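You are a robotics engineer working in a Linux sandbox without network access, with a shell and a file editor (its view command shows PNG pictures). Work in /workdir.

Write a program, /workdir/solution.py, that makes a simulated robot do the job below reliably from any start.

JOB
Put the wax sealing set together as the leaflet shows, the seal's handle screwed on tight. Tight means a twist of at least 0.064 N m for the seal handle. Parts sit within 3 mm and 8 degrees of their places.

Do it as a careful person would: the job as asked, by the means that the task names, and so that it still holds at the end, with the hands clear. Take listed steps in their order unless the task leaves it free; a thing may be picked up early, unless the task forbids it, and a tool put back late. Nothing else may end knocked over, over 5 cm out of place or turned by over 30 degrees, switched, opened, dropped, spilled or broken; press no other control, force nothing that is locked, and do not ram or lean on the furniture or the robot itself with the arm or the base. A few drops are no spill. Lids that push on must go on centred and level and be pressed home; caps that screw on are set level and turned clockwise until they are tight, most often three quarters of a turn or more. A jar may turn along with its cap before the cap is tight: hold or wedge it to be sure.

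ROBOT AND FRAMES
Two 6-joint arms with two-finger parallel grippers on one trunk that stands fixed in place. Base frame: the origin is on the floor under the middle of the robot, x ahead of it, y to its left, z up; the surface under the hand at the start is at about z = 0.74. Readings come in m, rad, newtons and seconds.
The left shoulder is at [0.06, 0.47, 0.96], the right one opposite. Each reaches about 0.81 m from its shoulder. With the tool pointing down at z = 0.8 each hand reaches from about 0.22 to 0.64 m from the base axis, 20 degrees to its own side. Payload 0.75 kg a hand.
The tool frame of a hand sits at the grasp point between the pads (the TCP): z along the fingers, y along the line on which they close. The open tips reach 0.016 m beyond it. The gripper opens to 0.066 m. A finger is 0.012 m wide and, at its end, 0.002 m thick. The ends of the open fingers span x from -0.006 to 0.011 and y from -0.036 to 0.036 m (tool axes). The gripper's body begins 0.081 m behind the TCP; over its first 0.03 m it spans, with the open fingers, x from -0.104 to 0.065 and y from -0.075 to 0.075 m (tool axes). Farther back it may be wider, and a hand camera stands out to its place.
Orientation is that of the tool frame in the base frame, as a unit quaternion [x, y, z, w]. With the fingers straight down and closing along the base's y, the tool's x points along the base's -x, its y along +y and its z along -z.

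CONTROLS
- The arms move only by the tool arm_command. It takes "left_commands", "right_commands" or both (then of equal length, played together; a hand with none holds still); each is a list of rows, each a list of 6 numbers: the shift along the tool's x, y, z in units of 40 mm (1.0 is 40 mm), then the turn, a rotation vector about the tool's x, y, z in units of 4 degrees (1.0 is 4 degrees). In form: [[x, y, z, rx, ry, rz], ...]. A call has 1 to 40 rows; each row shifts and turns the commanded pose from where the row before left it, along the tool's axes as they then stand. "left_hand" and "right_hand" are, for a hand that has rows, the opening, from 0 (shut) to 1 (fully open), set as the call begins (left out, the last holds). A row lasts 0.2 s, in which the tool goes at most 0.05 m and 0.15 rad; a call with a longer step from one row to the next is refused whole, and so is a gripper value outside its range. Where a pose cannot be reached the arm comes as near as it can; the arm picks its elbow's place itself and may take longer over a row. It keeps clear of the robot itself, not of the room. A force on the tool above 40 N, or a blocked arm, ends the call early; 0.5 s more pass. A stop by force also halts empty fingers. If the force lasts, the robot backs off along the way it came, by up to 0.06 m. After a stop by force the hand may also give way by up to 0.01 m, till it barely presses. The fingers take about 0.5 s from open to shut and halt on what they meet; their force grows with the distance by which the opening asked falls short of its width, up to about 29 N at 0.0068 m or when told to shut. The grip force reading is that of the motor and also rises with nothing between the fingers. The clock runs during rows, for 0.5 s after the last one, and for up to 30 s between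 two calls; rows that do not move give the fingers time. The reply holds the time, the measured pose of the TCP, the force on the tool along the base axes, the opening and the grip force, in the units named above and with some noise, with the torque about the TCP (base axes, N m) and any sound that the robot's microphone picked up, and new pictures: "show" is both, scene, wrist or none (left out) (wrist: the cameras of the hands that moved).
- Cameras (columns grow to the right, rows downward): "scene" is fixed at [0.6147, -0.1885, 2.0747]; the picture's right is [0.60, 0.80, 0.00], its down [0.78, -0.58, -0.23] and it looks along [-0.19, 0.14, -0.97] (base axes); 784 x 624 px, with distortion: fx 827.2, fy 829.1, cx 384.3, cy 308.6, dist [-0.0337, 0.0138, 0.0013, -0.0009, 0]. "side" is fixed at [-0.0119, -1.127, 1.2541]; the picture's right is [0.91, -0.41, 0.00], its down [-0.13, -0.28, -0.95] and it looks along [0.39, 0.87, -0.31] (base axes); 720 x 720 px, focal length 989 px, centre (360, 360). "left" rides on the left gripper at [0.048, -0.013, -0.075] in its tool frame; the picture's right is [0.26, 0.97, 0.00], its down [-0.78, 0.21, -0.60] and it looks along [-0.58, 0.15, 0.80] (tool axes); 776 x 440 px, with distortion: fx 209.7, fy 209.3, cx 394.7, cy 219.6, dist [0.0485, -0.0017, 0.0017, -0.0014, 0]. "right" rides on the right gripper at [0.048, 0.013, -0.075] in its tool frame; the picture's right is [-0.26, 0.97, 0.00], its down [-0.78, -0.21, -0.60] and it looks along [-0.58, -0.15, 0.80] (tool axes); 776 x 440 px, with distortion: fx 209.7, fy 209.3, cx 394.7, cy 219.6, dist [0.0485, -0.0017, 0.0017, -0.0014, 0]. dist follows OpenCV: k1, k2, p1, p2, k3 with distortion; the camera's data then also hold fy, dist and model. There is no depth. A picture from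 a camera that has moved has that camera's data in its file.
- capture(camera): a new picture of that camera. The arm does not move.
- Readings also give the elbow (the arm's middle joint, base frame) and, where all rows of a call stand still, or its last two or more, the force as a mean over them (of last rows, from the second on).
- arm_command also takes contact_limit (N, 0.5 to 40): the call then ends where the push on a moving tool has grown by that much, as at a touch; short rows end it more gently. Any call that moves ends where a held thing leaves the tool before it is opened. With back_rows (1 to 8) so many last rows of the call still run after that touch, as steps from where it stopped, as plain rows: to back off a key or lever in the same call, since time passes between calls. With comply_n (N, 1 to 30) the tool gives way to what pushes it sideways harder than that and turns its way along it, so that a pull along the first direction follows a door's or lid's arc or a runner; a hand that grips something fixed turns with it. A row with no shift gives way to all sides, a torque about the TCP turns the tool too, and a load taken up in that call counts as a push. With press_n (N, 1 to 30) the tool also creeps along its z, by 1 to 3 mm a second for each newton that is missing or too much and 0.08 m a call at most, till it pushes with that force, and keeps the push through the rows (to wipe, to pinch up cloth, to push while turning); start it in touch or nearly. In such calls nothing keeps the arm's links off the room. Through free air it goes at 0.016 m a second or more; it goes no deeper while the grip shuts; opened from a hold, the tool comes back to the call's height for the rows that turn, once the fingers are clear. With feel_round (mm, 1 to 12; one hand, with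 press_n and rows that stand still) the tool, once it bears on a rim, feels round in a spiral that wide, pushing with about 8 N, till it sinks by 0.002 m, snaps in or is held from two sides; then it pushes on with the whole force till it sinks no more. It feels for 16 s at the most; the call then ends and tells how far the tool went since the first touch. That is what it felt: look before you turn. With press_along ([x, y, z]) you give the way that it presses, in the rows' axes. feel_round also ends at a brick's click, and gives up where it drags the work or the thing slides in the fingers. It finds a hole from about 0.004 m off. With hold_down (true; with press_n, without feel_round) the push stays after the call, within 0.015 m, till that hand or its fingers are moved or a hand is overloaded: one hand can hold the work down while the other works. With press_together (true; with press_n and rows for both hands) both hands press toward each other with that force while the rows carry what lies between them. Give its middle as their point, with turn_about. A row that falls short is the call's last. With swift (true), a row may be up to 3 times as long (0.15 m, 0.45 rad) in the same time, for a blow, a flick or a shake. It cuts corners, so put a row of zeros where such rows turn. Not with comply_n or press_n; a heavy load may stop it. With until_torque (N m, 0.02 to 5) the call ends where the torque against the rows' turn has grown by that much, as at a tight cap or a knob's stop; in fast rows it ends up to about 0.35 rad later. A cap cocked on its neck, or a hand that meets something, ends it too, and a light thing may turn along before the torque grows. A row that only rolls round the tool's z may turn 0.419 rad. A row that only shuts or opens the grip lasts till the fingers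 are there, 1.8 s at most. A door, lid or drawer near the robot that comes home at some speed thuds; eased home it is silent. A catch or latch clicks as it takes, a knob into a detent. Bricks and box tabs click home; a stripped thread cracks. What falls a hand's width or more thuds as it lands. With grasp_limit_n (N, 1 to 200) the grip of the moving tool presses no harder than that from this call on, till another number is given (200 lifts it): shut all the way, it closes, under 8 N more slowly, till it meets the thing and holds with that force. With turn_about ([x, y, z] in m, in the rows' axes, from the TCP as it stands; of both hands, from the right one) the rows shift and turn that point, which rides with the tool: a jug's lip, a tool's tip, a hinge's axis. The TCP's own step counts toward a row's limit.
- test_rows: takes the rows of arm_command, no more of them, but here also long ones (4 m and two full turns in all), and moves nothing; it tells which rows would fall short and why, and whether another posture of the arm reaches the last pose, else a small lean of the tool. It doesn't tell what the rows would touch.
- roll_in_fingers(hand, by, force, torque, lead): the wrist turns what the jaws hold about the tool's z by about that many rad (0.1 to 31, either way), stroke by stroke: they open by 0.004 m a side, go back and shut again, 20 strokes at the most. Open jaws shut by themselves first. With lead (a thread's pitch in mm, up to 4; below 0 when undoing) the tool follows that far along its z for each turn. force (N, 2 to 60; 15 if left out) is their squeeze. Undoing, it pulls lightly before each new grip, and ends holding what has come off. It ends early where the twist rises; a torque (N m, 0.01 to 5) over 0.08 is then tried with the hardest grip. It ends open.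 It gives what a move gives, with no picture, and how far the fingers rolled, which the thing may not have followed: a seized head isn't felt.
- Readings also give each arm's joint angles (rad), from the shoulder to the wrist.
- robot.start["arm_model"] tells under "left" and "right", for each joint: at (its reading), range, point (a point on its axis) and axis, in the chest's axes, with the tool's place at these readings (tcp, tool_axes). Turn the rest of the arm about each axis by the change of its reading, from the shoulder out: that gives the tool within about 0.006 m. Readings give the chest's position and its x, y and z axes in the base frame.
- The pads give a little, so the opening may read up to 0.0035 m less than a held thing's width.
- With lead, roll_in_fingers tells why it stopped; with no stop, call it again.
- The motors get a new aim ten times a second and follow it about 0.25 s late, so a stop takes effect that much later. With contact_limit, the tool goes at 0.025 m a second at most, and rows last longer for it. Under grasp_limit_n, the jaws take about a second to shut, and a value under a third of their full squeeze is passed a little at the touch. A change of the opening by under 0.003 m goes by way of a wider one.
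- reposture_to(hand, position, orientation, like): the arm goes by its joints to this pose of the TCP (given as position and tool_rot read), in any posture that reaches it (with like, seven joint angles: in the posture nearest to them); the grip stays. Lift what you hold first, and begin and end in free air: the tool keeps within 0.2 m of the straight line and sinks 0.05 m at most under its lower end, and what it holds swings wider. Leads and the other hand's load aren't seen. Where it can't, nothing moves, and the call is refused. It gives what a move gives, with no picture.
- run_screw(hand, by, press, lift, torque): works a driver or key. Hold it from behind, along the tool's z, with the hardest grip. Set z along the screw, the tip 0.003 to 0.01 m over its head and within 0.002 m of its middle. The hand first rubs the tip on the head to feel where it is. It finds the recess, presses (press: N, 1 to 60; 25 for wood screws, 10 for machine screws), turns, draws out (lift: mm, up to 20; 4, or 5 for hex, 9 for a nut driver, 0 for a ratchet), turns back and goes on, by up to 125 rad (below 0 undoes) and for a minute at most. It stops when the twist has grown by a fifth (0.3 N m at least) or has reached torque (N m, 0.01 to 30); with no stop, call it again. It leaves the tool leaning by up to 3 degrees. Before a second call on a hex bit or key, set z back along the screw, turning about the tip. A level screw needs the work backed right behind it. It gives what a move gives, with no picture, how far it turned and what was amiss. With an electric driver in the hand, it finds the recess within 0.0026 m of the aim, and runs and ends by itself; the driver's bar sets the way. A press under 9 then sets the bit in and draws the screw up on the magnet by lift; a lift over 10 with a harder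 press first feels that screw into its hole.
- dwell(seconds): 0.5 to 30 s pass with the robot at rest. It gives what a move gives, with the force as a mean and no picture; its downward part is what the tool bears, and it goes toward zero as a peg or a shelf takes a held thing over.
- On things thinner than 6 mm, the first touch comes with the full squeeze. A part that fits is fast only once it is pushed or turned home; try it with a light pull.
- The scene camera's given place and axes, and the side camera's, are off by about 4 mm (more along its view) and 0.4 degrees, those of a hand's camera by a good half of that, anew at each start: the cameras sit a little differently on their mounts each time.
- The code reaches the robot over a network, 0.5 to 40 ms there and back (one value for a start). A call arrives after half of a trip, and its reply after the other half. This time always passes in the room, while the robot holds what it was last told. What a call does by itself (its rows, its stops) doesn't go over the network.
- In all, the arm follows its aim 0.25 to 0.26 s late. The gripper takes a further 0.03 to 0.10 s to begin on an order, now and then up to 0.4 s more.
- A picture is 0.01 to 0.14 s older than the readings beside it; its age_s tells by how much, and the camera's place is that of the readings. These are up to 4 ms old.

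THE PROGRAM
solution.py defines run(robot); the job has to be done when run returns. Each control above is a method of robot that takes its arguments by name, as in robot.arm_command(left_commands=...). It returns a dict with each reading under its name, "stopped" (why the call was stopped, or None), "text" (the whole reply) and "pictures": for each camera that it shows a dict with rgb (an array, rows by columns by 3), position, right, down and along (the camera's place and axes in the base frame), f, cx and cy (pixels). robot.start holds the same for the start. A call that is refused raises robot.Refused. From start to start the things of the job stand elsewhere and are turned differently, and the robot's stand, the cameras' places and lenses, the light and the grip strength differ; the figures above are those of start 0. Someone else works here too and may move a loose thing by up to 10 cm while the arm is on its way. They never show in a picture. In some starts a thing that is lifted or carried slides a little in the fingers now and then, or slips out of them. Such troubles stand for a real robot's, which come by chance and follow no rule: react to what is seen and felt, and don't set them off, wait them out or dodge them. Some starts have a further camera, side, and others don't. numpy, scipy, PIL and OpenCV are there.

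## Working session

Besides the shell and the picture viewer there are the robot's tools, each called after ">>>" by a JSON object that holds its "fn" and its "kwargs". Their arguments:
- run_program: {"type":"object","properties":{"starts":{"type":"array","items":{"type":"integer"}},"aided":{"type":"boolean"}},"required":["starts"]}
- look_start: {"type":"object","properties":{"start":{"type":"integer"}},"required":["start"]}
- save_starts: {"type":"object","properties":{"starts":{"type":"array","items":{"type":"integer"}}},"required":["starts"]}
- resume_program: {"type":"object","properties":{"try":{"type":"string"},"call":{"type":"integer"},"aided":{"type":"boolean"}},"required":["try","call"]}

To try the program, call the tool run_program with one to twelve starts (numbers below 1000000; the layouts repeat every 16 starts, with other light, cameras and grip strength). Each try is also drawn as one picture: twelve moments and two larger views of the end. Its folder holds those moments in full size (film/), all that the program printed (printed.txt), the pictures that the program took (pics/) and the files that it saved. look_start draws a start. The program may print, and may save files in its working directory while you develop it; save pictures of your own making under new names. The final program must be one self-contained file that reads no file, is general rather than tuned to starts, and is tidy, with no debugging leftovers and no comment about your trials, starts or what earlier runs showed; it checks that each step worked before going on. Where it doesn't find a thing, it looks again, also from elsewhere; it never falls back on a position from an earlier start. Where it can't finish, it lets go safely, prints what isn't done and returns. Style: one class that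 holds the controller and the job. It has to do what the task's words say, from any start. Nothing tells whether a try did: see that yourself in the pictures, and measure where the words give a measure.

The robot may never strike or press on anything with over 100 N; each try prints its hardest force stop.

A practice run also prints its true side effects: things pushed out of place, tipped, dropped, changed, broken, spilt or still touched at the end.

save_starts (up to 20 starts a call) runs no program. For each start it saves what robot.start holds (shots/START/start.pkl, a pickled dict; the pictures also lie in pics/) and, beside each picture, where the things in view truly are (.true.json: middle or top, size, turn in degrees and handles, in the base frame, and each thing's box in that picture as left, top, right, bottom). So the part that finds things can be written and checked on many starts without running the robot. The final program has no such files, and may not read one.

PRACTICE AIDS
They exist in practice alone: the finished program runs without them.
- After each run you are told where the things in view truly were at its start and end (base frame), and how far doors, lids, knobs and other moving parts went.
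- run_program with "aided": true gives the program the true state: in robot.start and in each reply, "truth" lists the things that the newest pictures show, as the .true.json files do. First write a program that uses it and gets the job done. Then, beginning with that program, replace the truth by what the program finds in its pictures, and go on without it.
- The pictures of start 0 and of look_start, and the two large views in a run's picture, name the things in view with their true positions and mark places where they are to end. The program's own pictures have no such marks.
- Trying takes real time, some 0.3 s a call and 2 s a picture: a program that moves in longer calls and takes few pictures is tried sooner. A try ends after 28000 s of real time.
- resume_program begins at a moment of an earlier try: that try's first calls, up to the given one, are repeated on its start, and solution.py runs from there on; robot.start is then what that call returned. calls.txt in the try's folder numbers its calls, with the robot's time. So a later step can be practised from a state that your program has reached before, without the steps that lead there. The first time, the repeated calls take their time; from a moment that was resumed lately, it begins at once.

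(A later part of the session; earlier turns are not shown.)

```bash
cd /workdir; ls runs/003_start0 runs/003_start0/pics | head -30; cut -c1-260 runs/003_start0/printed.txt | head -100
```

```text
runs/003_start0:
calls.txt
film
film.png
log.pkl
pics
printed.txt
solution.py

runs/003_start0/pics:
000_left.json
000_left.png
000_right.json
000_right.png
000_scene.json
000_scene.png
000_side.json
000_side.png
004_left.json
004_left.png
007_left.json
007_left.png
008_left.json
008_left.png
009_left.json
009_left.png
011_left.json
011_left.png
012_side.json
012_side.png
1 left zero t1.2 cmd [0.3262 0.1388 1.0008] err mm [-0.2 -0.2  0. ] deg [-0.1  0.   0. ] F [-2.0, 0.8, -0.1] T [-0.07, -0.13, 0.03] w 0.0661 0.2 q [0.894, 0.243, 0.0, 1.45, 0.002, 1.464, 0.894] None
2 left zero t2.4 cmd [0.3262 0.1388 1.0008] err mm [-0.1 -0.1  0.1] deg [-0.1  0.   0. ] F [-1.2, 0.8, -0.7] T [-0.03, -0.14, 0.05] w 0.0661 0.1 q [0.894, 0.243, 0.0, 1.449, 0.002, 1.464, 0.894] None
time: 2.4
left_position: [0.3261, 0.1387, 1.0009]
left_tool_rot: [0.0, 1.0, 0.005, -0.004]
left_contact_force: [-1.2, 0.8, -0.7]
left_mean force: [-1.3, 0.78, -0.97]
left_ft_torque: [-0.03, -0.14, 0.05]
left_grip_width: 0.0661
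left_grasp_force: 0.1
left_joint angles: [0.894, 0.243, 0.0, 1.449, 0.002, 1.464, 0.894]
left_elbow: [0.1423, 0.3654, 1.2381]
right_position: [0.3633, -0.206, 1.0105]
right_tool_rot: [0.0, 1.0, -0.003, -0.006]
right_contact_force: [-3.0, -2.7, -1.9]
right_mean force: [-3.47, -2.41, -2.02]
right_ft_torque: [0.07, -0.19, 0.0]
right_grip_width: 0.0661
right_grasp_force: 0.0
right_joint angles: [0.716, 0.162, 0.0, 1.531, 0.003, 1.464, 0.714]
right_elbow: [0.1418, -0.4008, 1.2499]
left joints allow a turn about the tool's z of: [3.84, -2.094]
chest position: [0.0001, -0.0, 0.9599]
chest axes: [[1.0, 0.0, 0.0], [0.0, 1.0, 0.0], [0.0, 0.0, 1.0]]
3 right  t4.9 cmd [ 0.3  -0.38  1.  ] err mm [ 0.3  1.5 -0.6] deg [0.2 0.3 0. ] F [6.4, 1.4, 1.6] T [-0.07, 0.16, 0.0] w 0.0661 0.1 q [0.361, -0.311, 0.0, 2.098, 0.005, 1.358, 0.01] None
4 left  t7.5 cmd [0.36 0.16 0.9 ] err mm [ 1.2 -2.2  6.4] deg [-0.7 -0.7  0.1] F [0.9, -1.5, 4.2] T [0.18, 0.15, 0.0] w 0.0661 0.0 q [0.803, 0.333, 0.0, 1.641, -0.002, 1.15, 0.021] None
time: 7.5
left_position: [0.3612, 0.1578, 0.9064]
left_tool_rot: [0.382, 0.924, -0.003, 0.008]
left_contact_force: [0.9, -1.5, 4.2]
left_mean force: [1.07, -1.83, 3.71]
left_ft_torque: [0.18, 0.15, 0.0]
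left_grip_width: 0.0661
left_grasp_force: 0.0
left_joint angles: [0.803, 0.333, 0.0, 1.641, -0.002, 1.15, 0.021]
left_elbow: [0.168, 0.3556, 1.2255]
right_position: [0.3001, -0.379, 0.9994]
right_tool_rot: [-0.173, 0.985, 0.001, -0.002]
right_contact_force: [6.0, 3.5, 1.8]
right_mean force: [5.5, 2.61, 1.39]
right_ft_torque: [-0.02, 0.09, 0.03]
right_grip_width: 0.0661
right_grasp_force: 0.0
right_joint angles: [0.36, -0.312, 0.0, 2.1, 0.005, 1.358, 0.009]
right_elbow: [0.0261, -0.4791, 1.2641]
left joints allow a turn about the tool's z of: [2.967, -2.967]
chest position: [0.0001, -0.0, 0.9599]
chest axes: [[1.0, 0.0, 0.0], [0.0, 1.0, 0.0], [0.0, 0.0, 1.0]]
dict_keys(['stopped', 'text', 'time', 'left_position', 'left_tool_rot', 'left_contact_force', 'left_mean force', 'left_ft_torque', 'left_grip_width', 'left_grasp_force', 'left_joint angles', 'left_elbow', 'right_position', 'right_tool_rot', 'right_contact_forc
5 left zero t8.6 cmd [0.36 0.16 0.9 ] err mm [ 1.1 -1.9  6. ] deg [-0.5 -0.7  0.1] F [0.5, -0.9, 3.5] T [0.14, 0.1, 0.06] w 0.0661 0.0 q [0.803, 0.333, 0.0, 1.642, -0.002, 1.15, 0.021] None
6 left  t10.4 cmd [0.38  0.135 0.83 ] err mm [-1.4  2.4  3.1] deg [-0.  -0.1  0.2] F [-6.6, 7.7, 1.9] T [0.11, 0.15, -0.04] w 0.0661 0.1 q [0.806, 0.532, 0.0, 1.583, -0.002, 1.025, 0.024] None
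7 left  t12.1 cmd [0.4   0.11  0.835] err mm [ -0.7   1.5 -11.1] deg [0.8 1.1 0. ] F [7.8, -7.4, -3.1] T [0.21, 0.1, -0.01] w 0.0661 0.0 q [0.815, 0.487, 0.0, 1.745, -0.014, 0.585, 0.04] None
8 left  t13.7 cmd [0.46 0.09 0.85] err mm [-3.  -1.   3.7] deg [-0.2 -0.1 -0.1] F [-9.3, 7.6, 0.4] T [-0.11, -0.18, -0.02] w 0.0661 0.1 q [0.763, 0.627, 0.0, 1.363, 0.009, 0.89, -0.03] None
9 left  t15.2 cmd [0.5  0.05 0.81] err mm [-1.  -1.1  3.1] deg [-0.  -0.  -0.1] F [-12.0, 10.9, 0.4] T [-0.08, -0.18, -0.03] w 0.0661 0.1 q [0.763, 0.899, 0.0, 0.991, 0.009, 0.991, -0.03] None
12 left lat t16.5 cmd [0.5007 0.0507 0.81  ] err mm [-1.  -1.2  3.2] deg [-0.  -0.  -0.1] F [-8.3, 7.4, 2.2] T [0.03, -0.08, 0.02] w 0.0661 0.0 q [0.761, 0.899, 0.0, 0.991, 0.009, 0.991, -0.031] None
13 left lat t17.7 cmd [0.5014 0.0514 0.81  ] err mm [-1.4 -2.   3.2] deg [-0.  -0.  -0.1] F [-10.3, 8.6, 1.1] T [0.01, -0.12, -0.02] w 0.0661 0.1 q [0.761, 0.899, 0.0, 0.99, 0.009, 0.991, -0.031] None
14 left lat t18.8 cmd [0.5021 0.0521 0.81  ] err mm [-1.3 -1.8  3.3] deg [-0.  -0.  -0.1] F [-9.5, 8.3, 1.5] T [-0.04, -0.12, -0.04] w 0.0661 0.0 q [0.757, 0.901, 0.0, 0.988, 0.009, 0.991, -0.033] None
15 left lat t19.9 cmd [0.5028 0.0528 0.81  ] err mm [-0.6 -1.6  3.3] deg [-0.  -0.  -0.1] F [-10.4, 8.9, 1.6] T [-0.08, -0.18, -0.02] w 0.0661 0.0 q [0.756, 0.901, 0.0, 0.988, 0.01, 0.991, -0.037] None
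16 left lat t21.1 cmd [0.5021 0.0521 0.81  ] err mm [ 0.2 -0.8  3.2] deg [-0.  -0.  -0.1] F [-4.0, 3.3, 2.6] T [0.01, -0.08, -0.02] w 0.0661 0.1 q [0.756, 0.901, 0.0, 0.988, 0.01, 0.991, -0.037] None
17 left lat t22.2 cmd [0.5014 0.0514 0.81  ] err mm [ 0.9 -0.2  3.1] deg [-0.  -0.  -0.1] F [-5.3, 6.2, 1.5] T [0.02, -0.04, -0.02] w 0.0661 0.1 q [0.756, 0.901, 0.0, 0.988, 0.01, 0.991, -0.037] None
18 left lat t23.4 cmd [0.5007 0.0507 0.81  ] err mm [1.4 0.2 3.1] deg [-0.1 -0.  -0.1] F [-6.8, 6.4, 1.6] T [-0.05, -0.05, -0.04] w 0.0661 0.1 q [0.756, 0.901, 0.0, 0.986, 0.01, 0.991, -0.033] None
19 left lat t24.5 cmd [0.5  0.05 0.81] err mm [1.7 0.3 3. ] deg [-0.1 -0.  -0.1] F [-6.9, 6.7, 2.2] T [-0.1, -0.04, 0.02] w 0.0661 0.1 q [0.757, 0.902, 0.0, 0.986, 0.01, 0.991, -0.033] None
20 left lat t25.7 cmd [0.4993 0.0493 0.81  ] err mm [1.8 0.4 2.9] deg [-0.1 -0.  -0.1] F [-6.9, 6.4, 0.9] T [-0.07, -0.07, -0.02] w 0.0661 0.1 q [0.759, 0.902, 0.0, 0.986, 0.01, 0.991, -0.031] None
21 left lat t26.8 cmd [0.4986 0.0486 0.81  ] err mm [2.1 0.3 2.9] deg [-0.1  0.   0. ] F [-6.8, 7.4, 0.9] T [-0.09, -0.06, 0.01] w 0.0661 0.0 q [0.759, 0.902, 0.0, 0.984, 0.01, 0.991, -0.03] None
22 left lat t27.9 cmd [0.4979 0.0479 0.81  ] err mm [ 1.5 -0.3  2.9] deg [-0.2  0.   0. ] F [-8.6, 9.5, 0.9] T [-0.16, -0.07, -0.02] w 0.0661 0.0 q [0.763, 0.902, 0.0, 0.984, 0.01, 0.991, -0.026] None
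23 left lat t29.1 cmd [0.4972 0.0472 0.81  ] err mm [2.2 0.2 2.8] deg [-0.2  0.   0. ] F [-7.0, 8.2, 0.6] T [-0.15, -0.05, 0.02] w 0.0661 0.0 q [0.763, 0.902, 0.0, 0.984, 0.01, 0.991, -0.026] None
24 left vert t30.3 cmd [0.5   0.05  0.811] err mm [-0.6 -2.6  1.8] deg [-0.1 -0.  -0.1] F [-5.3, 4.2, 0.8] T [-0.14, -0.13, 0.03] w 0.0661 0.1 q [0.763, 0.904, 0.0, 0.983, 0.01, 0.991, -0.026] None
25 left vert t31.4 cmd [0.5   0.05  0.812] err mm [-0.7 -2.4  0.6] deg [-0.1  0.1 -0.1] F [-5.3, 4.8, 0.6] T [-0.18, -0.19, 0.01] w 0.0661 0.0 q [0.763, 0.904, 0.0, 0.983, 0.01, 0.993, -0.026] None
26 left vert t32.5 cmd [0.5   0.05  0.813] err mm [-1.1 -1.9 -0.6] deg [ 0.1  0.2 -0.1] F [-3.5, 2.9, -0.5] T [-0.16, -0.15, 0.0] w 0.0661 0.0 q [0.763, 0.904, 0.0, 0.983, 0.01, 0.997, -0.028] None
27 left vert t33.7 cmd [0.5   0.05  0.814] err mm [-1.5 -1.8 -1.8] deg [ 0.2  0.4 -0.1] F [-7.7, 7.6, 0.4] T [-0.13, -0.12, 0.03] w 0.0661 0.0 q [0.763, 0.904, 0.0, 0.981, 0.01, 1.0, -0.028] None
28 left vert t34.8 cmd [0.5   0.05  0.813] err mm [-1.5 -1.7 -0.7] deg [ 0.   0.3 -0.1] F [-1.0, 0.4, 0.5] T [0.05, 0.07, 0.02] w 0.0661 0.0 q [0.763, 0.904, 0.0, 0.981, 0.01, 1.0, -0.028] None
29 left vert t36.0 cmd [0.5   0.05  0.812] err mm [-1.3 -1.8  0.3] deg [ 0.   0.3 -0.1] F [-8.2, 8.1, 0.5] T [-0.01, 0.05, 0.01] w 0.0661 0.1 q [0.763, 0.904, 0.0, 0.981, 0.01, 1.002, -0.028] None
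30 left vert t37.1 cmd [0.5   0.05  0.811] err mm [-1.2 -1.9  1.3] deg [ 0.1  0.3 -0.1] F [-0.9, 1.4, 1.3] T [0.17, 0.15, 0.05] w 0.0661 0.1 q [0.763, 0.904, 0.0, 0.981, 0.01, 1.0, -0.028] None
31 left vert t38.3 cmd [0.5  0.05 0.81] err mm [-0.9 -1.9  2.4] deg [ 0.1  0.2 -0.1] F [-1.9, 2.0, 1.8] T [0.17, 0.2, -0.03] w 0.0661 0.1 q [0.763, 0.904, 0.0, 0.981, 0.01, 0.998, -0.028] None
32 left vert t39.4 cmd [0.5   0.05  0.809] err mm [-0.7 -2.1  3.4] deg [0.  0.1 0. ] F [-2.4, 3.1, 1.7] T [0.13, 0.16, -0.04] w 0.0661 0.1 q [0.763, 0.906, 0.0, 0.981, 0.01, 0.997, -0.028] None
33 left vert t40.6 cmd [0.5   0.05  0.808] err mm [-0.4 -2.2  4.3] deg [-0.1  0.1  0. ] F [-4.8, 4.7, 2.3] T [0.15, 0.15, 0.03] w 0.0661 0.2 q [0.763, 0.906, 0.0, 0.981, 0.01, 0.995, -0.028] None
34 left vert t41.7 cmd [0.5   0.05  0.807] err mm [ 0.  -2.6  5.1] deg [-0.2 -0.1  0. ] F [1.3, 0.0, 2.7] T [0.19, 0.15, 0.02] w 0.0661 0.1 q [0.763, 0.906, 0.0, 0.981, 0.01, 0.99, -0.028] None
35 left vert t42.9 cmd [0.5   0.05  0.806] err mm [ 0.3 -2.7  5.8] deg [-0.3 -0.2  0. ] F [1.3, -1.9, 3.1] T [0.15, 0.14, 0.05] w 0.0661 0.1 q [0.763, 0.906, 0.0, 0.983, 0.01, 0.986, -0.028] None
36 left  t44.2 cmd [0.515 0.03  0.8  ] err mm [ 2.8 -0.7  4.9] deg [-0.1 -0.1 -0. ] F [3.7, -3.5, 1.5] T [0.2, 0.15, -0.05] w 0.0661 0.1 q [0.763, 0.904, 0.0, 1.051, 0.016, 0.747, -0.033] None
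37 left  t46.6 cmd [0.5  0.19 0.85] err mm [ -2.9  -1.5 -14. ] deg [0.4 1.2 0.1] F [10.7, -6.8, -2.4] T [-0.13, -0.06, -0.01] w 0.0661 0.1 q [0.574, 0.618, 0.0, 1.424, -0.003, 0.946, 0.051] None
38 left  t48.1 cmd [0.52 0.21 0.79] err mm [-0.9 -4.5  3.9] deg [-0.3 -0.2 -0.2] F [-2.8, 0.8, 3.0] T [0.16, 0.14, -0.03] w 0.0661 0.0 q [0.522, 0.705, 0.0, 1.426, 0.005, 0.831, -0.007] None
39 left  t50.3 cmd [0.45 0.21 0.9 ] err mm [  0.7  -0.3 -11.3] deg [0.3 0.9 0.2] F [9.8, -4.9, -2.2] T [-0.16, -0.15, -0.02] w 0.0661 0.0 q [0.59, 0.384, 0.0, 1.635, -0.009, 0.965, 0.073] None
40 left  t52.8 cmd [0.33 0.33 1.  ] err mm [ 2.8 -3.  -2.4] deg [-0.4  0.2 -0.2] F [8.5, -5.7, 1.4] T [-0.07, -0.21, 0.04] w 0.0661 0.0 q [0.478, -0.145, 0.0, 1.944, 0.009, 1.342, -0.051] None
42 right  t55.8 cmd [ 0.33 -0.17  0.88] err mm [-0.5 -3.8  3.2] deg [ 0.1 -0.3 -0.3] F [-4.7, -5.4, 1.3] T [-0.19, 0.07, 0.0] w 0.0661 0.0 q [0.833, 0.278, 0.0, 1.815, -0.002, 1.045, 0.054] None
43 right  t57.8 cmd [ 0.35 -0.11  0.8 ] err mm [ 0.5 -3.9  4.3] deg [ 0.2 -0.2 -0.1] F [-4.0, -7.1, 2.3] T [-0.17, 0.15, 0.0] w 0.0661 0.0 q [0.887, 0.583, 0.0, 1.606, 0.0, 0.951, 0.101] None
44 right  t60.4 cmd [ 0.37 -0.1   0.8 ] err mm [-0.6 -0.1  3. ] deg [-0.1 -0.3  0.5] F [-4.5, -5.3, 1.8] T [0.0, 0.0, 0.02] w 0.0661 0.0 q [0.876, 0.648, 0.0, 1.487, -0.005, 1.005, 0.869] None
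45 right  t62.1 cmd [ 0.4  -0.15  0.85] err mm [ -2.4  -1.1 -10.9] deg [-1.2  0.9  0. ] F [3.2, 5.2, -3.5] T [0.15, -0.09, -0.06] w 0.0661 0.1 q [0.759, 0.55, 0.0, 1.527, -0.003, 1.091, 0.41] None
46 right  t63.9 cmd [ 0.455 -0.15   0.79 ] err mm [-1.3 -0.1  3.7] deg [-0.1  0.2  0.7] F [-8.8, -5.3, 2.8] T [-0.16, 0.1, 0.01] w 0.0661 0.0 q [0.682, 0.742, 0.0, 1.342, 0.002, 1.061, 0.668] None
47 right  t65.4 cmd [ 0.455 -0.15   0.85 ] err mm [ -3.9  -3.2 -16.8] deg [-1.1  1.5  0.6] F [-0.4, -0.1, -4.6] T [0.12, -0.15, 0.01] w 0.0661 0.1 q [0.681, 0.686, 0.0, 1.304, 0.002, 1.187, 0.67] None
48 right  t68.0 cmd [ 0.51 -0.14  0.84] err mm [-2.1  0.2  3.6] deg [-0.2  0.3  0.3] F [-9.0, -6.1, 0.9] T [-0.16, 0.12, 0.02] w 0.0661 0.0 q [0.63, 0.719, 0.0, 1.213, 0.014, 1.044, -0.079] None
49 right  t70.0 cmd [ 0.51 -0.25  0.84] err mm [ -2.1   1.3 -13.1] deg [-0.1  1.   0.1] F [9.0, 5.7, -3.7] T [0.11, -0.15, -0.03] w 0.0661 0.0 q [0.457, 0.672, 0.0, 1.351, 0.007, 1.136, -0.248] None
50 right  t71.3 cmd [ 0.51 -0.25  0.79] err mm [1.3 2.7 7.2] deg [ 0.6 -0.4  0.2] F [1.2, 1.0, 3.0] T [-0.11, 0.16, -0.01] w 0.0661 0.0 q [0.456, 0.716, 0.0, 1.382, 0.007, 1.033, -0.25] None
51 right  t73.3 cmd [ 0.45 -0.2   0.88] err mm [ -0.3  -0.8 -12. ] deg [-0.4  1.2 -0. ] F [5.8, 4.0, -4.1] T [0.17, -0.18, -0.05] w 0.0661 0.2 q [0.602, 0.532, 0.0, 1.454, 0.005, 1.18, -0.099] None
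52 right  t75.6 cmd [ 0.52 -0.05  0.85] err mm [ 1.  -2.6  3.5] deg [-0.2  0.2  0.1] F [-9.8, -9.3, 1.1] T [-0.18, 0.16, -0.01] w 0.0661 0.0 q [0.737, 0.843, 0.0, 0.976, -0.003, 0.979, 0.003] None
53 right  t77.2 cmd [ 0.525 -0.045  0.8  ] err mm [ 0.8 -2.   0.6] deg [-0.2  0.2  0.1] F [-9.9, -8.7, 2.8] T [-0.17, 0.15, 0.05] w 0.0661 0.1 q [0.738, 0.948, 0.0, 0.956, -0.003, 0.895, 0.003] None
55 right  t79.8 cmd [ 0.45 -0.1   0.95] err mm [  2.   -0.7 -13.4] deg [-0.8  1.   0.1] F [8.7, 7.8, -0.4] T [0.16, -0.11, 0.01] w 0.0661 0.0 q [0.759, 0.452, 0.0, 1.382, -0.01, 0.979, 0.028] None
56 right  t82.1 cmd [ 0.55 -0.1   0.95] err mm [-1.4  1.6  4.5] deg [ 0.2 -0.1  0.4] F [-2.3, -1.4, 1.8] T [-0.08, 0.11, -0.09] w 0.0661 0.0 q [0.745, 0.483, 0.0, 1.484, -0.742, 0.445, 0.949] None
57 right  t83.9 cmd [ 0.6  -0.1   0.88] err mm [-2.9  0.   1.8] deg [ 0.1 -0.   0.3] F [-9.6, -7.3, 1.1] T [0.07, -0.1, 0.08] w 0.0661 0.1 q [0.67, 0.721, 0.0, 1.272, -0.531, 0.443, 0.714] None
58 right  t86.5 cmd [ 0.45 -0.15  0.98] err mm [  1.2   0.  -10.9] deg [-0.6  0.5  0. ] F [9.4, 7.4, -0.4] T [0.09, -0.14, 0.04] w 0.0661 0.0 q [0.738, 0.325, 0.0, 1.473, -0.152, 1.038, 0.443] None
{'stopped': None, 'text': 'right hand would fall short: row 1 (row 1: joint 2 at its end (1 is at the shoulder); short by 0.107 m and 0.227 rad; no clear posture reaches the last pose from here)', 'right hand would fall short': 'row 1 (row 1: joint 2 at its en
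```

```bash
cd /workdir; cat > tools.py <<'E'
import pickle,cv2,numpy as np
def load(run): return pickle.load(open(f'/workdir/runs/{run}/log.pkl','rb'))
def pic(L,i):
    p=L[i]['pictures']; return p[list(p)[0]]
def sheet(ims,cols,name='a',labels=None):
    ims=[np.ascontiguousarray(i) for i in ims]
    if labels is not None:
        for i,l in zip(ims,labels): cv2.putText(i,str(l),(3,14),0,0.5,(0,255,0),1,cv2.LINE_AA)
    while len(ims)%cols: ims.append(np.zeros_like(ims[0]))
    a=np.vstack([np.hstack(ims[j:j+cols]) for j in range(0,len(ims),cols)])
    cv2.imwrite(f'/workdir/v/{name}.png',a[...,::-1])
def zoom(im,x,y,w,h,k): return cv2.resize(im[y:y+h,x:x+w],None,fx=k,fy=k,interpolation=cv2.INTER_CUBIC)
E
python3 -c "
from tools import *
L=load('003_start0')
idx=[6,7,9,36,38,43,46,48]
sheet([pic(L,i)['rgb'] for i in idx],2,'a',idx)
"
```

```text
(no output)
```

View /workdir/v/a.png

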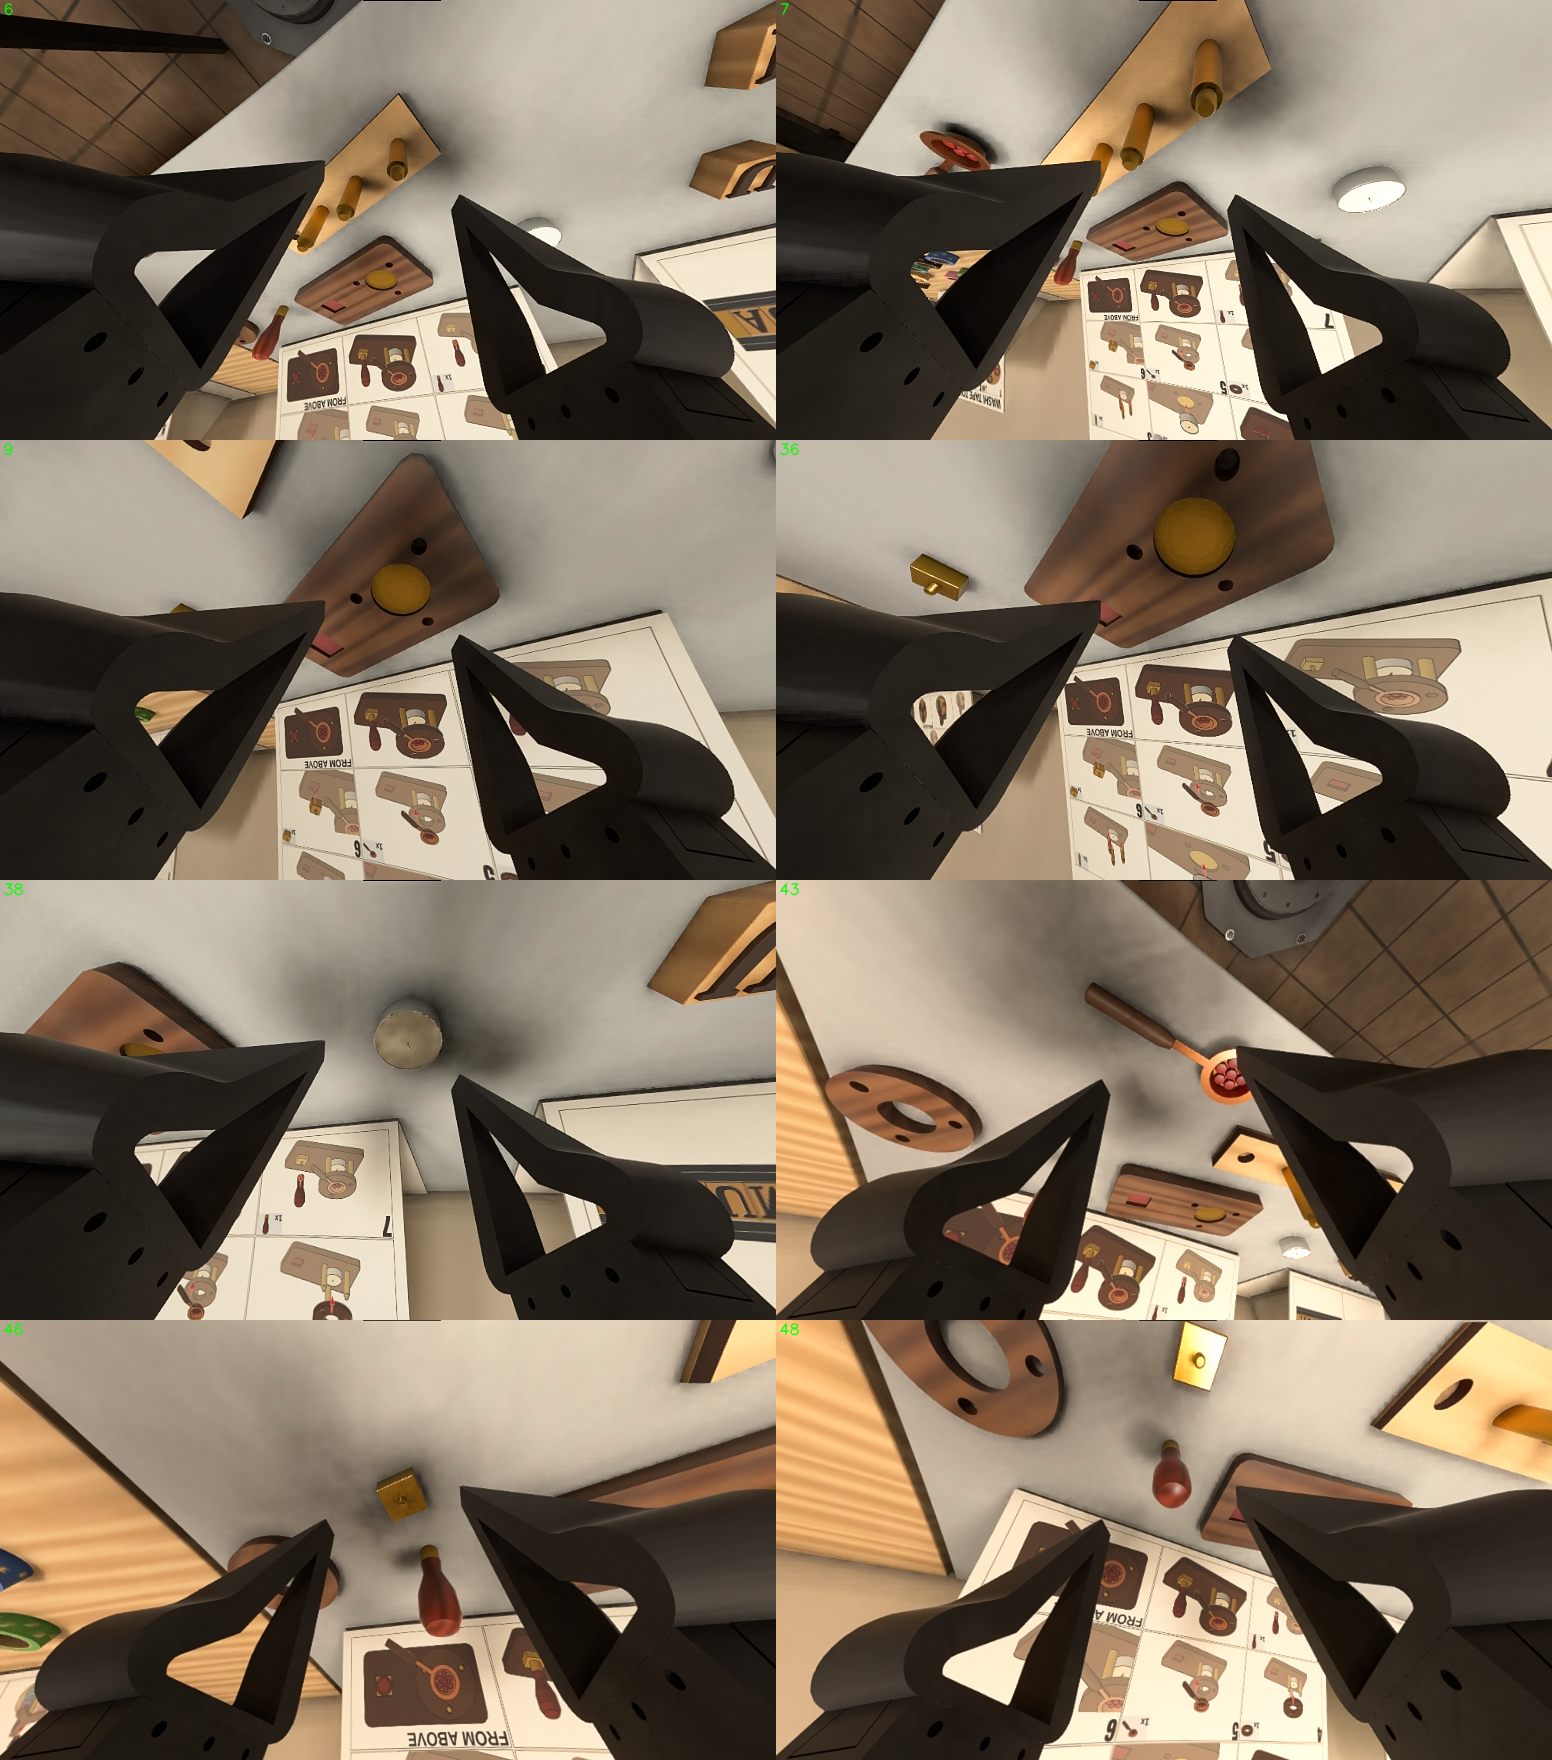

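```bash
cd /workdir; python3 -c "
from tools import *
L=load('003_start0')
def z(i,x,y,w=130,h=130,k=4): return zoom(pic(L,i)['rgb'],x,y,w,h,k)[::-1,::-1]
sheet([z(7,360,10),z(46,380,205),z(46,340,110),z(48,365,0),z(36,355,30),z(36,100,70),z(7,110,80),z(44,330,100),z(50,330,100)],3,'a')
sheet([pic(L,i)['rgb'][::-1,::-1] for i in [44,50,53,57]],2,'b')
"
```

```text
(no output)
```

View /workdir/v/a.png

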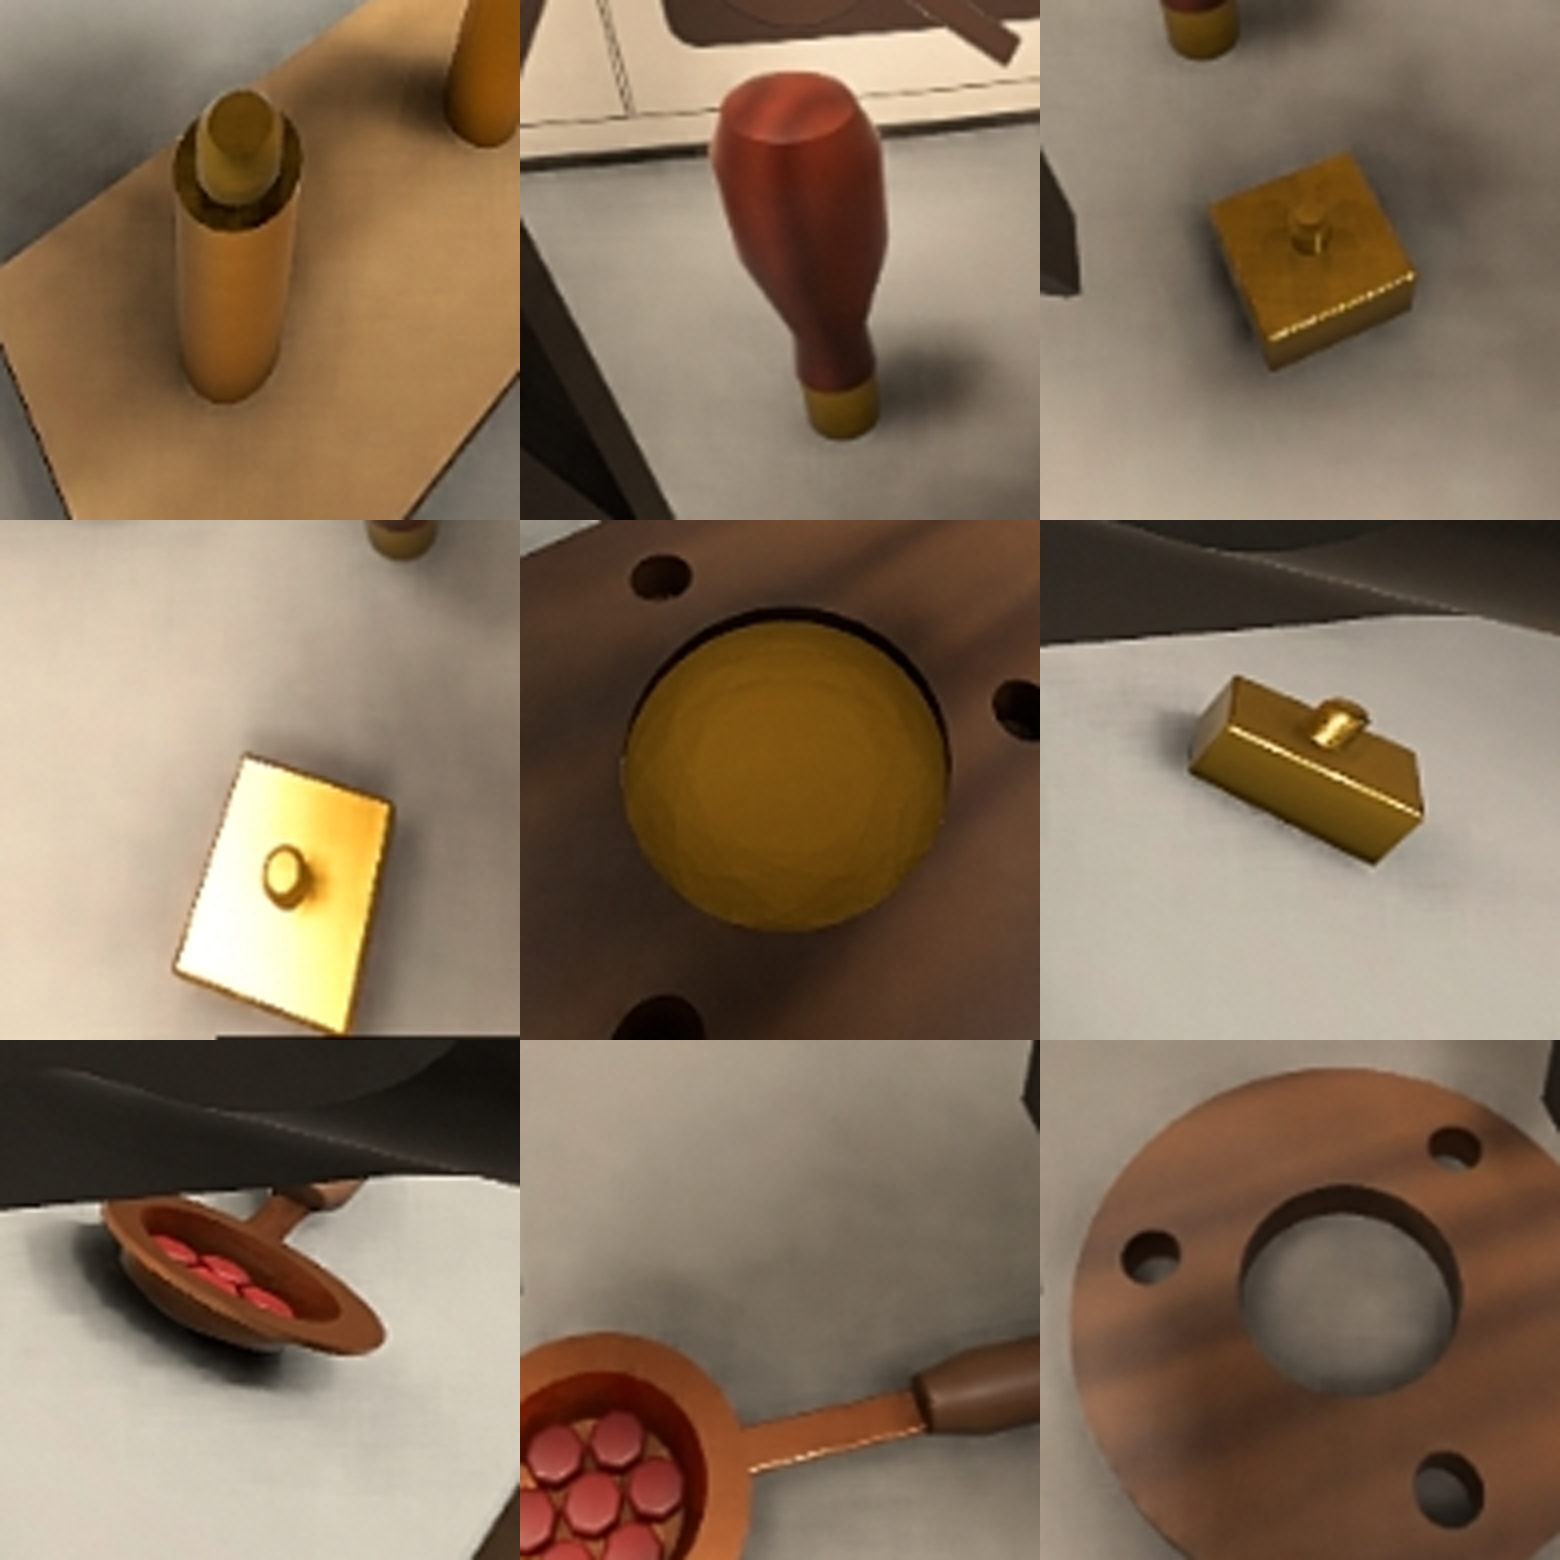

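View /workdir/v/b.png

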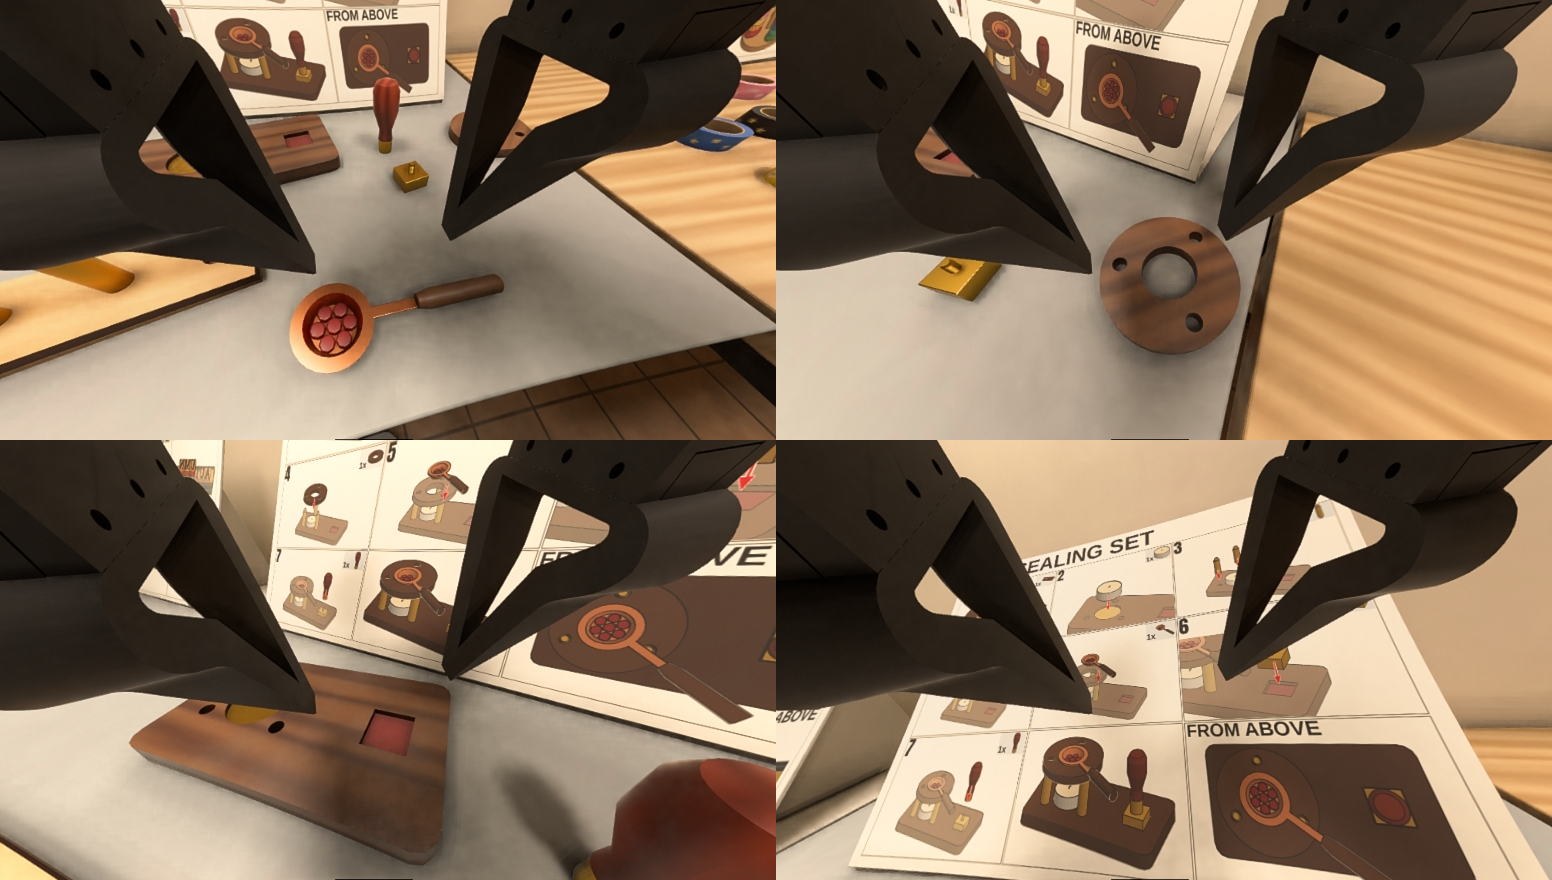

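```bash
cd /workdir; cat > k0.py <<'E'
from tools import *
from scipy.spatial.transform import Rotation as Rot
np.set_printoptions(precision=4,suppress=True,linewidth=160)
L=load('003_start0')
M=L[0]['arm_model']
def fk(h,q):
    m=M[h]; R=np.array(m['tool_axes']).T; p=np.array(m['tcp'])
    for j in [6,5,4,3,1,0]:
        a=np.array(m['axis'][j]); a=a/np.linalg.norm(a); Q=Rot.from_rotvec(a*(q[j]-m['at'][j])).as_matrix()
        p=Q@(p-m['point'][j])+m['point'][j]; R=Q@R
    return p+[0,0,0.96],R
for h in('left','right'):
    print(h,'zero',*fk(h,np.zeros(7)))
    m=M[h]
    for j in [0,1,3,4,5,6]:
        p=np.array(m['point'][j]);a=np.array(m['axis'][j])
        for k in [x for x in [6,5,4,3,1,0] if x<j]:
            b=np.array(m['axis'][k]); Q=Rot.from_rotvec(-b/np.linalg.norm(b)*m['at'][k]).as_matrix()
            p=Q@(p-m['point'][k])+m['point'][k]; a=Q@a
        print(j,p,a)
from scipy.optimize import least_squares
def ik(h,p,R,q0):
    def f(q):
        a,B=fk(h,np.insert(q,2,0)); return np.r_[a-p,0.2*Rot.from_matrix(B@R.T).as_rotvec()]
    return least_squares(f,np.delete(q0,2)).x
prev={}
for i,d in enumerate(L):
    if 'left_position' not in d: continue
    h='left' if i<41 else 'right'
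    q=np.array(d[h+'_joint angles']); p,R=fk(h,q)
    pr=np.array(d[h+'_position']);Rr=Rot.from_quat(d[h+'_tool_rot']).as_matrix()
    qc=ik(h,*d['cmd'][h],q); qr=ik(h,pr,Rr,q)
    print(i,np.round((p-pr)*1e3,1),'cmd-q',np.round((qc-qr)*1e3).astype(int),'dq',np.round((qr-prev.get(h,qr))*1e3).astype(int)); prev[h]=qr
E
python3 k0.py
```

```text
left zero [0.1196 0.47   1.7598] [[ 1.      0.0008 -0.0005]
 [-0.0008  1.      0.    ]
 [ 0.0005 -0.      1.    ]]
0 [ 0.06   0.47  -0.048] [ 0.  0. -1.]
1 [0.06 0.47 0.  ] [0.0001 1.     0.    ]
3 [0.1195 0.47   0.3   ] [ 0.0001  1.     -0.    ]
4 [0.1195 0.47   0.5   ] [-0.0001 -0.     -1.    ]
5 [0.1196 0.4701 0.6001] [0.0001 1.0001 0.    ]
6 [0.1197 0.47   0.7048] [-0.0003 -0.     -1.    ]
right zero [ 0.1196 -0.47    1.7597] [[ 1.     -0.0007 -0.0007]
 [ 0.0006  1.     -0.    ]
 [ 0.0007  0.      1.    ]]
0 [ 0.06   -0.47   -0.0481] [0. 0. 1.]
1 [ 0.06 -0.47  0.  ] [0. 1. 0.]
3 [ 0.1196 -0.47    0.3   ] [ 0.  1. -0.]
4 [ 0.1197 -0.47    0.5   ] [0.0001 0.     1.    ]
5 [ 0.1197 -0.47    0.6   ] [ 0.0001  1.     -0.0001]
6 [ 0.1197 -0.47    0.7047] [ 0.0001 -0.      1.    ]
0 [-0.2  0.2 -0.3] cmd-q [0 0 0 0 0 0] dq [0 0 0 0 0 0]
1 [-0.3  0.1 -0.3] cmd-q [ 0  1 -1 -1  2  0] dq [ 0 -1  1  1 -2  0]
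2 [-0.3 -0.2 -0.1] cmd-q [ 0  1 -1 -1  2  0] dq [0 0 0 0 0 0]
3 [-0.4 -0.2 -0.1] cmd-q [ 0  1 -1 -1  2 -1] dq [0 0 0 0 0 2]
4 [0.3 0.3 0.2] cmd-q [-2 11  5  1  0 -4] dq [ -90   92  191   -2 -312 -876]
5 [0.2 0.2 0.3] cmd-q [-2 10  6  2 -2 -4] dq [ 0  1 -1 -1  2  1]
6 [0.4 0.5 0.1] cmd-q [  1  14 -13   1   1  -3] dq [   3  198  -57    1 -127    6]
7 [ 0.3  0.4 -0.2] cmd-q [  3 -26   7 -11  -4  10] dq [   8  -46  162   -9 -440   12]
8 [-0.5 -0.1 -0.8] cmd-q [-5 12 -9  0  1 -3] dq [ -53  138 -381   19  303  -69]
9 [-0.5 -0.4 -0.2] cmd-q [-3  5  1  1 -5 -2] dq [   0  273 -372   -2  102    3]
12 [-0.3 -0.1 -0.3] cmd-q [-3  5  2  1 -6 -2] dq [-2  0 -1  1  1 -2]
13 [-0.4 -0.2  0.1] cmd-q [-4  4  4  1 -7 -4] dq [ 0  1 -2  0  1  0]
14 [ 0.6  0.5 -0.6] cmd-q [-4  4  3  1 -7 -4] dq [-2  0  0  1  0 -2]
15 [-0.4 -0.1 -0.6] cmd-q [-3  2  7  1 -8 -2] dq [-3  2 -3  1  2 -3]
16 [-0.5 -0.2 -0.5] cmd-q [-1  2  7  0 -8  0] dq [0 0 0 0 0 0]
17 [-0.5 -0.1 -0.4] cmd-q [ 1  2  8  0 -9  2] dq [ 0  0 -1  0  0  0]
18 [ 0.1 -0.2  0.3] cmd-q [ 3  2  7 -3 -8  5] dq [ 0  0  1  2 -1 -1]
19 [-0.1  0.1 -0.2] cmd-q [ 3  1  8 -3 -8  5] dq [ 1  1 -1  0  0  1]
20 [-0.3 -0.2 -0.1] cmd-q [ 3  1  8 -3 -8  6] dq [2 0 0 0 0 2]
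21 [0.5 0.2 0.6] cmd-q [ 4  0 11 -3 -9  4] dq [ 2  1 -2 -1  1  4]
22 [ 0.1 -0.3  0.6] cmd-q [ 3  0  9 -5 -7  4] dq [ 3 -1  2  1 -2  2]
23 [ 0.1 -0.1  0.7] cmd-q [ 4 -1 10 -5 -8  6] dq [ 0  1 -1  0  0  0]
24 [ 0.1 -0.1 -0.2] cmd-q [-3 -2 10 -1 -7 -2] dq [ 1  1 -1 -2  2  0]
25 [-0.1 -0.  -0.1] cmd-q [-3 -4 11 -2 -7 -1] dq [ 0  1 -1  1  2 -1]
26 [-0.2  0.  -0.1] cmd-q [-3 -5  9 -1 -7 -2] dq [ 0 -1  1 -1  2  1]
27 [ 0.2 -0.1  0.6] cmd-q [ -3  -8  11  -2 -10  -1] dq [ 0  2 -3  2  5 -1]
28 [ 0.2 -0.2  0.5] cmd-q [-3 -5  7 -4 -7  0] dq [-1 -2  5  2 -5 -1]
29 [-0.3  0.2  0.4] cmd-q [ -3  -4  10  -4 -10   0] dq [ 0  1 -2  0  1  0]
30 [-0.1  0.   0.5] cmd-q [ -3  -4  13  -1 -14  -2] dq [ 1  1 -2 -2  2  2]
31 [-0.1 -0.2  0.5] cmd-q [ -3  -2  12  -1 -14  -2] dq [ 0 -1  1 -1 -2  0]
32 [-0.4  0.  -0.7] cmd-q [ -3   0  12   1 -13  -5] dq [ 0  0  1 -1 -3  3]
33 [-0.4 -0.1 -0.5] cmd-q [ -3   1  14  -2 -15  -3] dq [-1  1 -1  2  0 -2]
34 [-0.1 -0.4 -0. ] cmd-q [ -3   2  13   0 -12  -4] dq [ 1  0  2 -2 -5  1]
35 [-0.3 -0.4 -0.2] cmd-q [-2  4 11 -2 -9 -3] dq [-1  0  2  2 -4 -1]
36 [ 0.1 -0.3  0.6] cmd-q [  3  -1  19  -1 -16   4] dq [   1    0   66    4 -237   -4]
37 [-0.  -0.6  0.4] cmd-q [ -4 -29   3  -6   4  -2] dq [-190 -287  374  -17  198   84]
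38 [-0.4 -0.3  0. ] cmd-q [-7  6  2 -3 -2 -3] dq [ -52   87    1    9 -117  -62]
39 [ 0.1  0.4 -0.2] cmd-q [  2 -27   3  -5   8   1] dq [  70 -321  208  -15  136   84]
40 [-0.2 -0.3  0.2] cmd-q [  1 -14   7  -8   7   6] dq [-114 -528  309   18  377 -127]
42 [ 0.1 -0.2 -0.4] cmd-q [  4  17 -14   3   3  -3] dq [0 0 0 0 0 0]
43 [-0.1  0.3 -0.3] cmd-q [  6  18 -16   0   3   5] dq [  53  304 -206    3  -97   47]
44 [0.2 0.1 0.1] cmd-q [-3  8 -4  7 -2  1] dq [ -10   66 -120   -6   56  769]
45 [-0.   0.5  0.4] cmd-q [ -4 -26   4   5  -5  -5] dq [-118  -97   40    2   87 -461]
46 [-0.   0.1  0.1] cmd-q [ -1   7   0  -1 -12  11] dq [ -77  193 -188    6  -28  258]
47 [-0.4  0.2 -0.5] cmd-q [  0 -29  -7  -1   4  11] dq [ -1 -59 -36   0 123   1]
48 [-0.1 -0.7 -0.1] cmd-q [ -2   7   1   0 -14   2] dq [ -50   35  -93   13 -143 -748]
49 [ 0.   0.4 -0. ] cmd-q [ -2 -27   2  -6   8   3] dq [-174  -47  139   -8   94 -168]
50 [-0.   0.  -0.7] cmd-q [-1 12  4 -8 -6  7] dq [  -1   43   30    2 -101   -4]
51 [-0.2 -0.5 -0.4] cmd-q [  3 -27   4  -6   2   5] dq [ 147 -184   73   -2  143  153]
52 [-0.3  0.1 -0.2] cmd-q [  5   5   4  -1 -14   7] dq [ 134  312 -480   -8 -198  100]
53 [-0.1 -0.1 -0.3] cmd-q [ 3  1  2 -1 -8  5] dq [  2 104 -18  -1 -86   2]
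55 [0.  0.3 0.1] cmd-q [  5 -28   4  -4   3   7] dq [  20 -495  426   -5   86   23]
56 [-0.3 -0.3 -0.3] cmd-q [ -2   8   1 -14  -1  17] dq [ -13   31  101 -730 -537  918]
57 [-0.   0.2 -0. ] cmd-q [ -2  12 -16   0   7   1] dq [ -74  237 -210  203   -1 -227]
58 [0.  0.6 0. ] cmd-q [  1 -19  -6   2  12  -1] dq [  67 -397  203  383  593 -274]
```

```bash
cd /workdir; cat > cal0.py <<'E'
from tools import *
import json
# rectified top views of the board from the scene cameras, averaged over starts, for first dimensions
def proj(P,p):
    R=np.array([p['right'],p['down'],p['along']]); c=(P-p['position'])@R.T
    x,y=c[...,0]/c[...,2],c[...,1]/c[...,2]; k1,k2,p1,p2,k3=p.get('dist',np.zeros(5)); r=x*x+y*y
    g=1+k1*r+k2*r*r
    return np.stack([(x*g+2*p1*x*y+p2*(r+2*x*x))*p['f']+p['cx'],(y*g+p1*(r+2*y*y)+2*p2*x*y)*p.get('fy',p['f'])+p['cy']],-1)
if __name__=='__main__':
    L=load('003_start0'); ims=[]
    for i in [4,8,9,36,52,53]:
        p=pic(L,i); im=p['rgb'].copy(); im=cv2.resize(im,None,fx=1,fy=1)
        for t in L[0]['truth']:
            a=np.radians(t['yaw']); s=np.array(t['size'])/2; c=np.array(t['centre'])
            P=np.array([[x*s[0]*np.cos(a)-y*s[1]*np.sin(a),x*s[0]*np.sin(a)+y*s[1]*np.cos(a),s[2]] for x,y in[(1,1),(1,-1),(-1,-1),(-1,1)]])+c
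            if (((P-p['position'])@p['along'])>0.02).all(): cv2.polylines(im,[np.int32(proj(P,p)*16)],True,(0,255,255),1,cv2.LINE_AA,4)
        ims.append(im)
    sheet(ims,2)
E
python3 cal0.py
```

```text
(no output)
```

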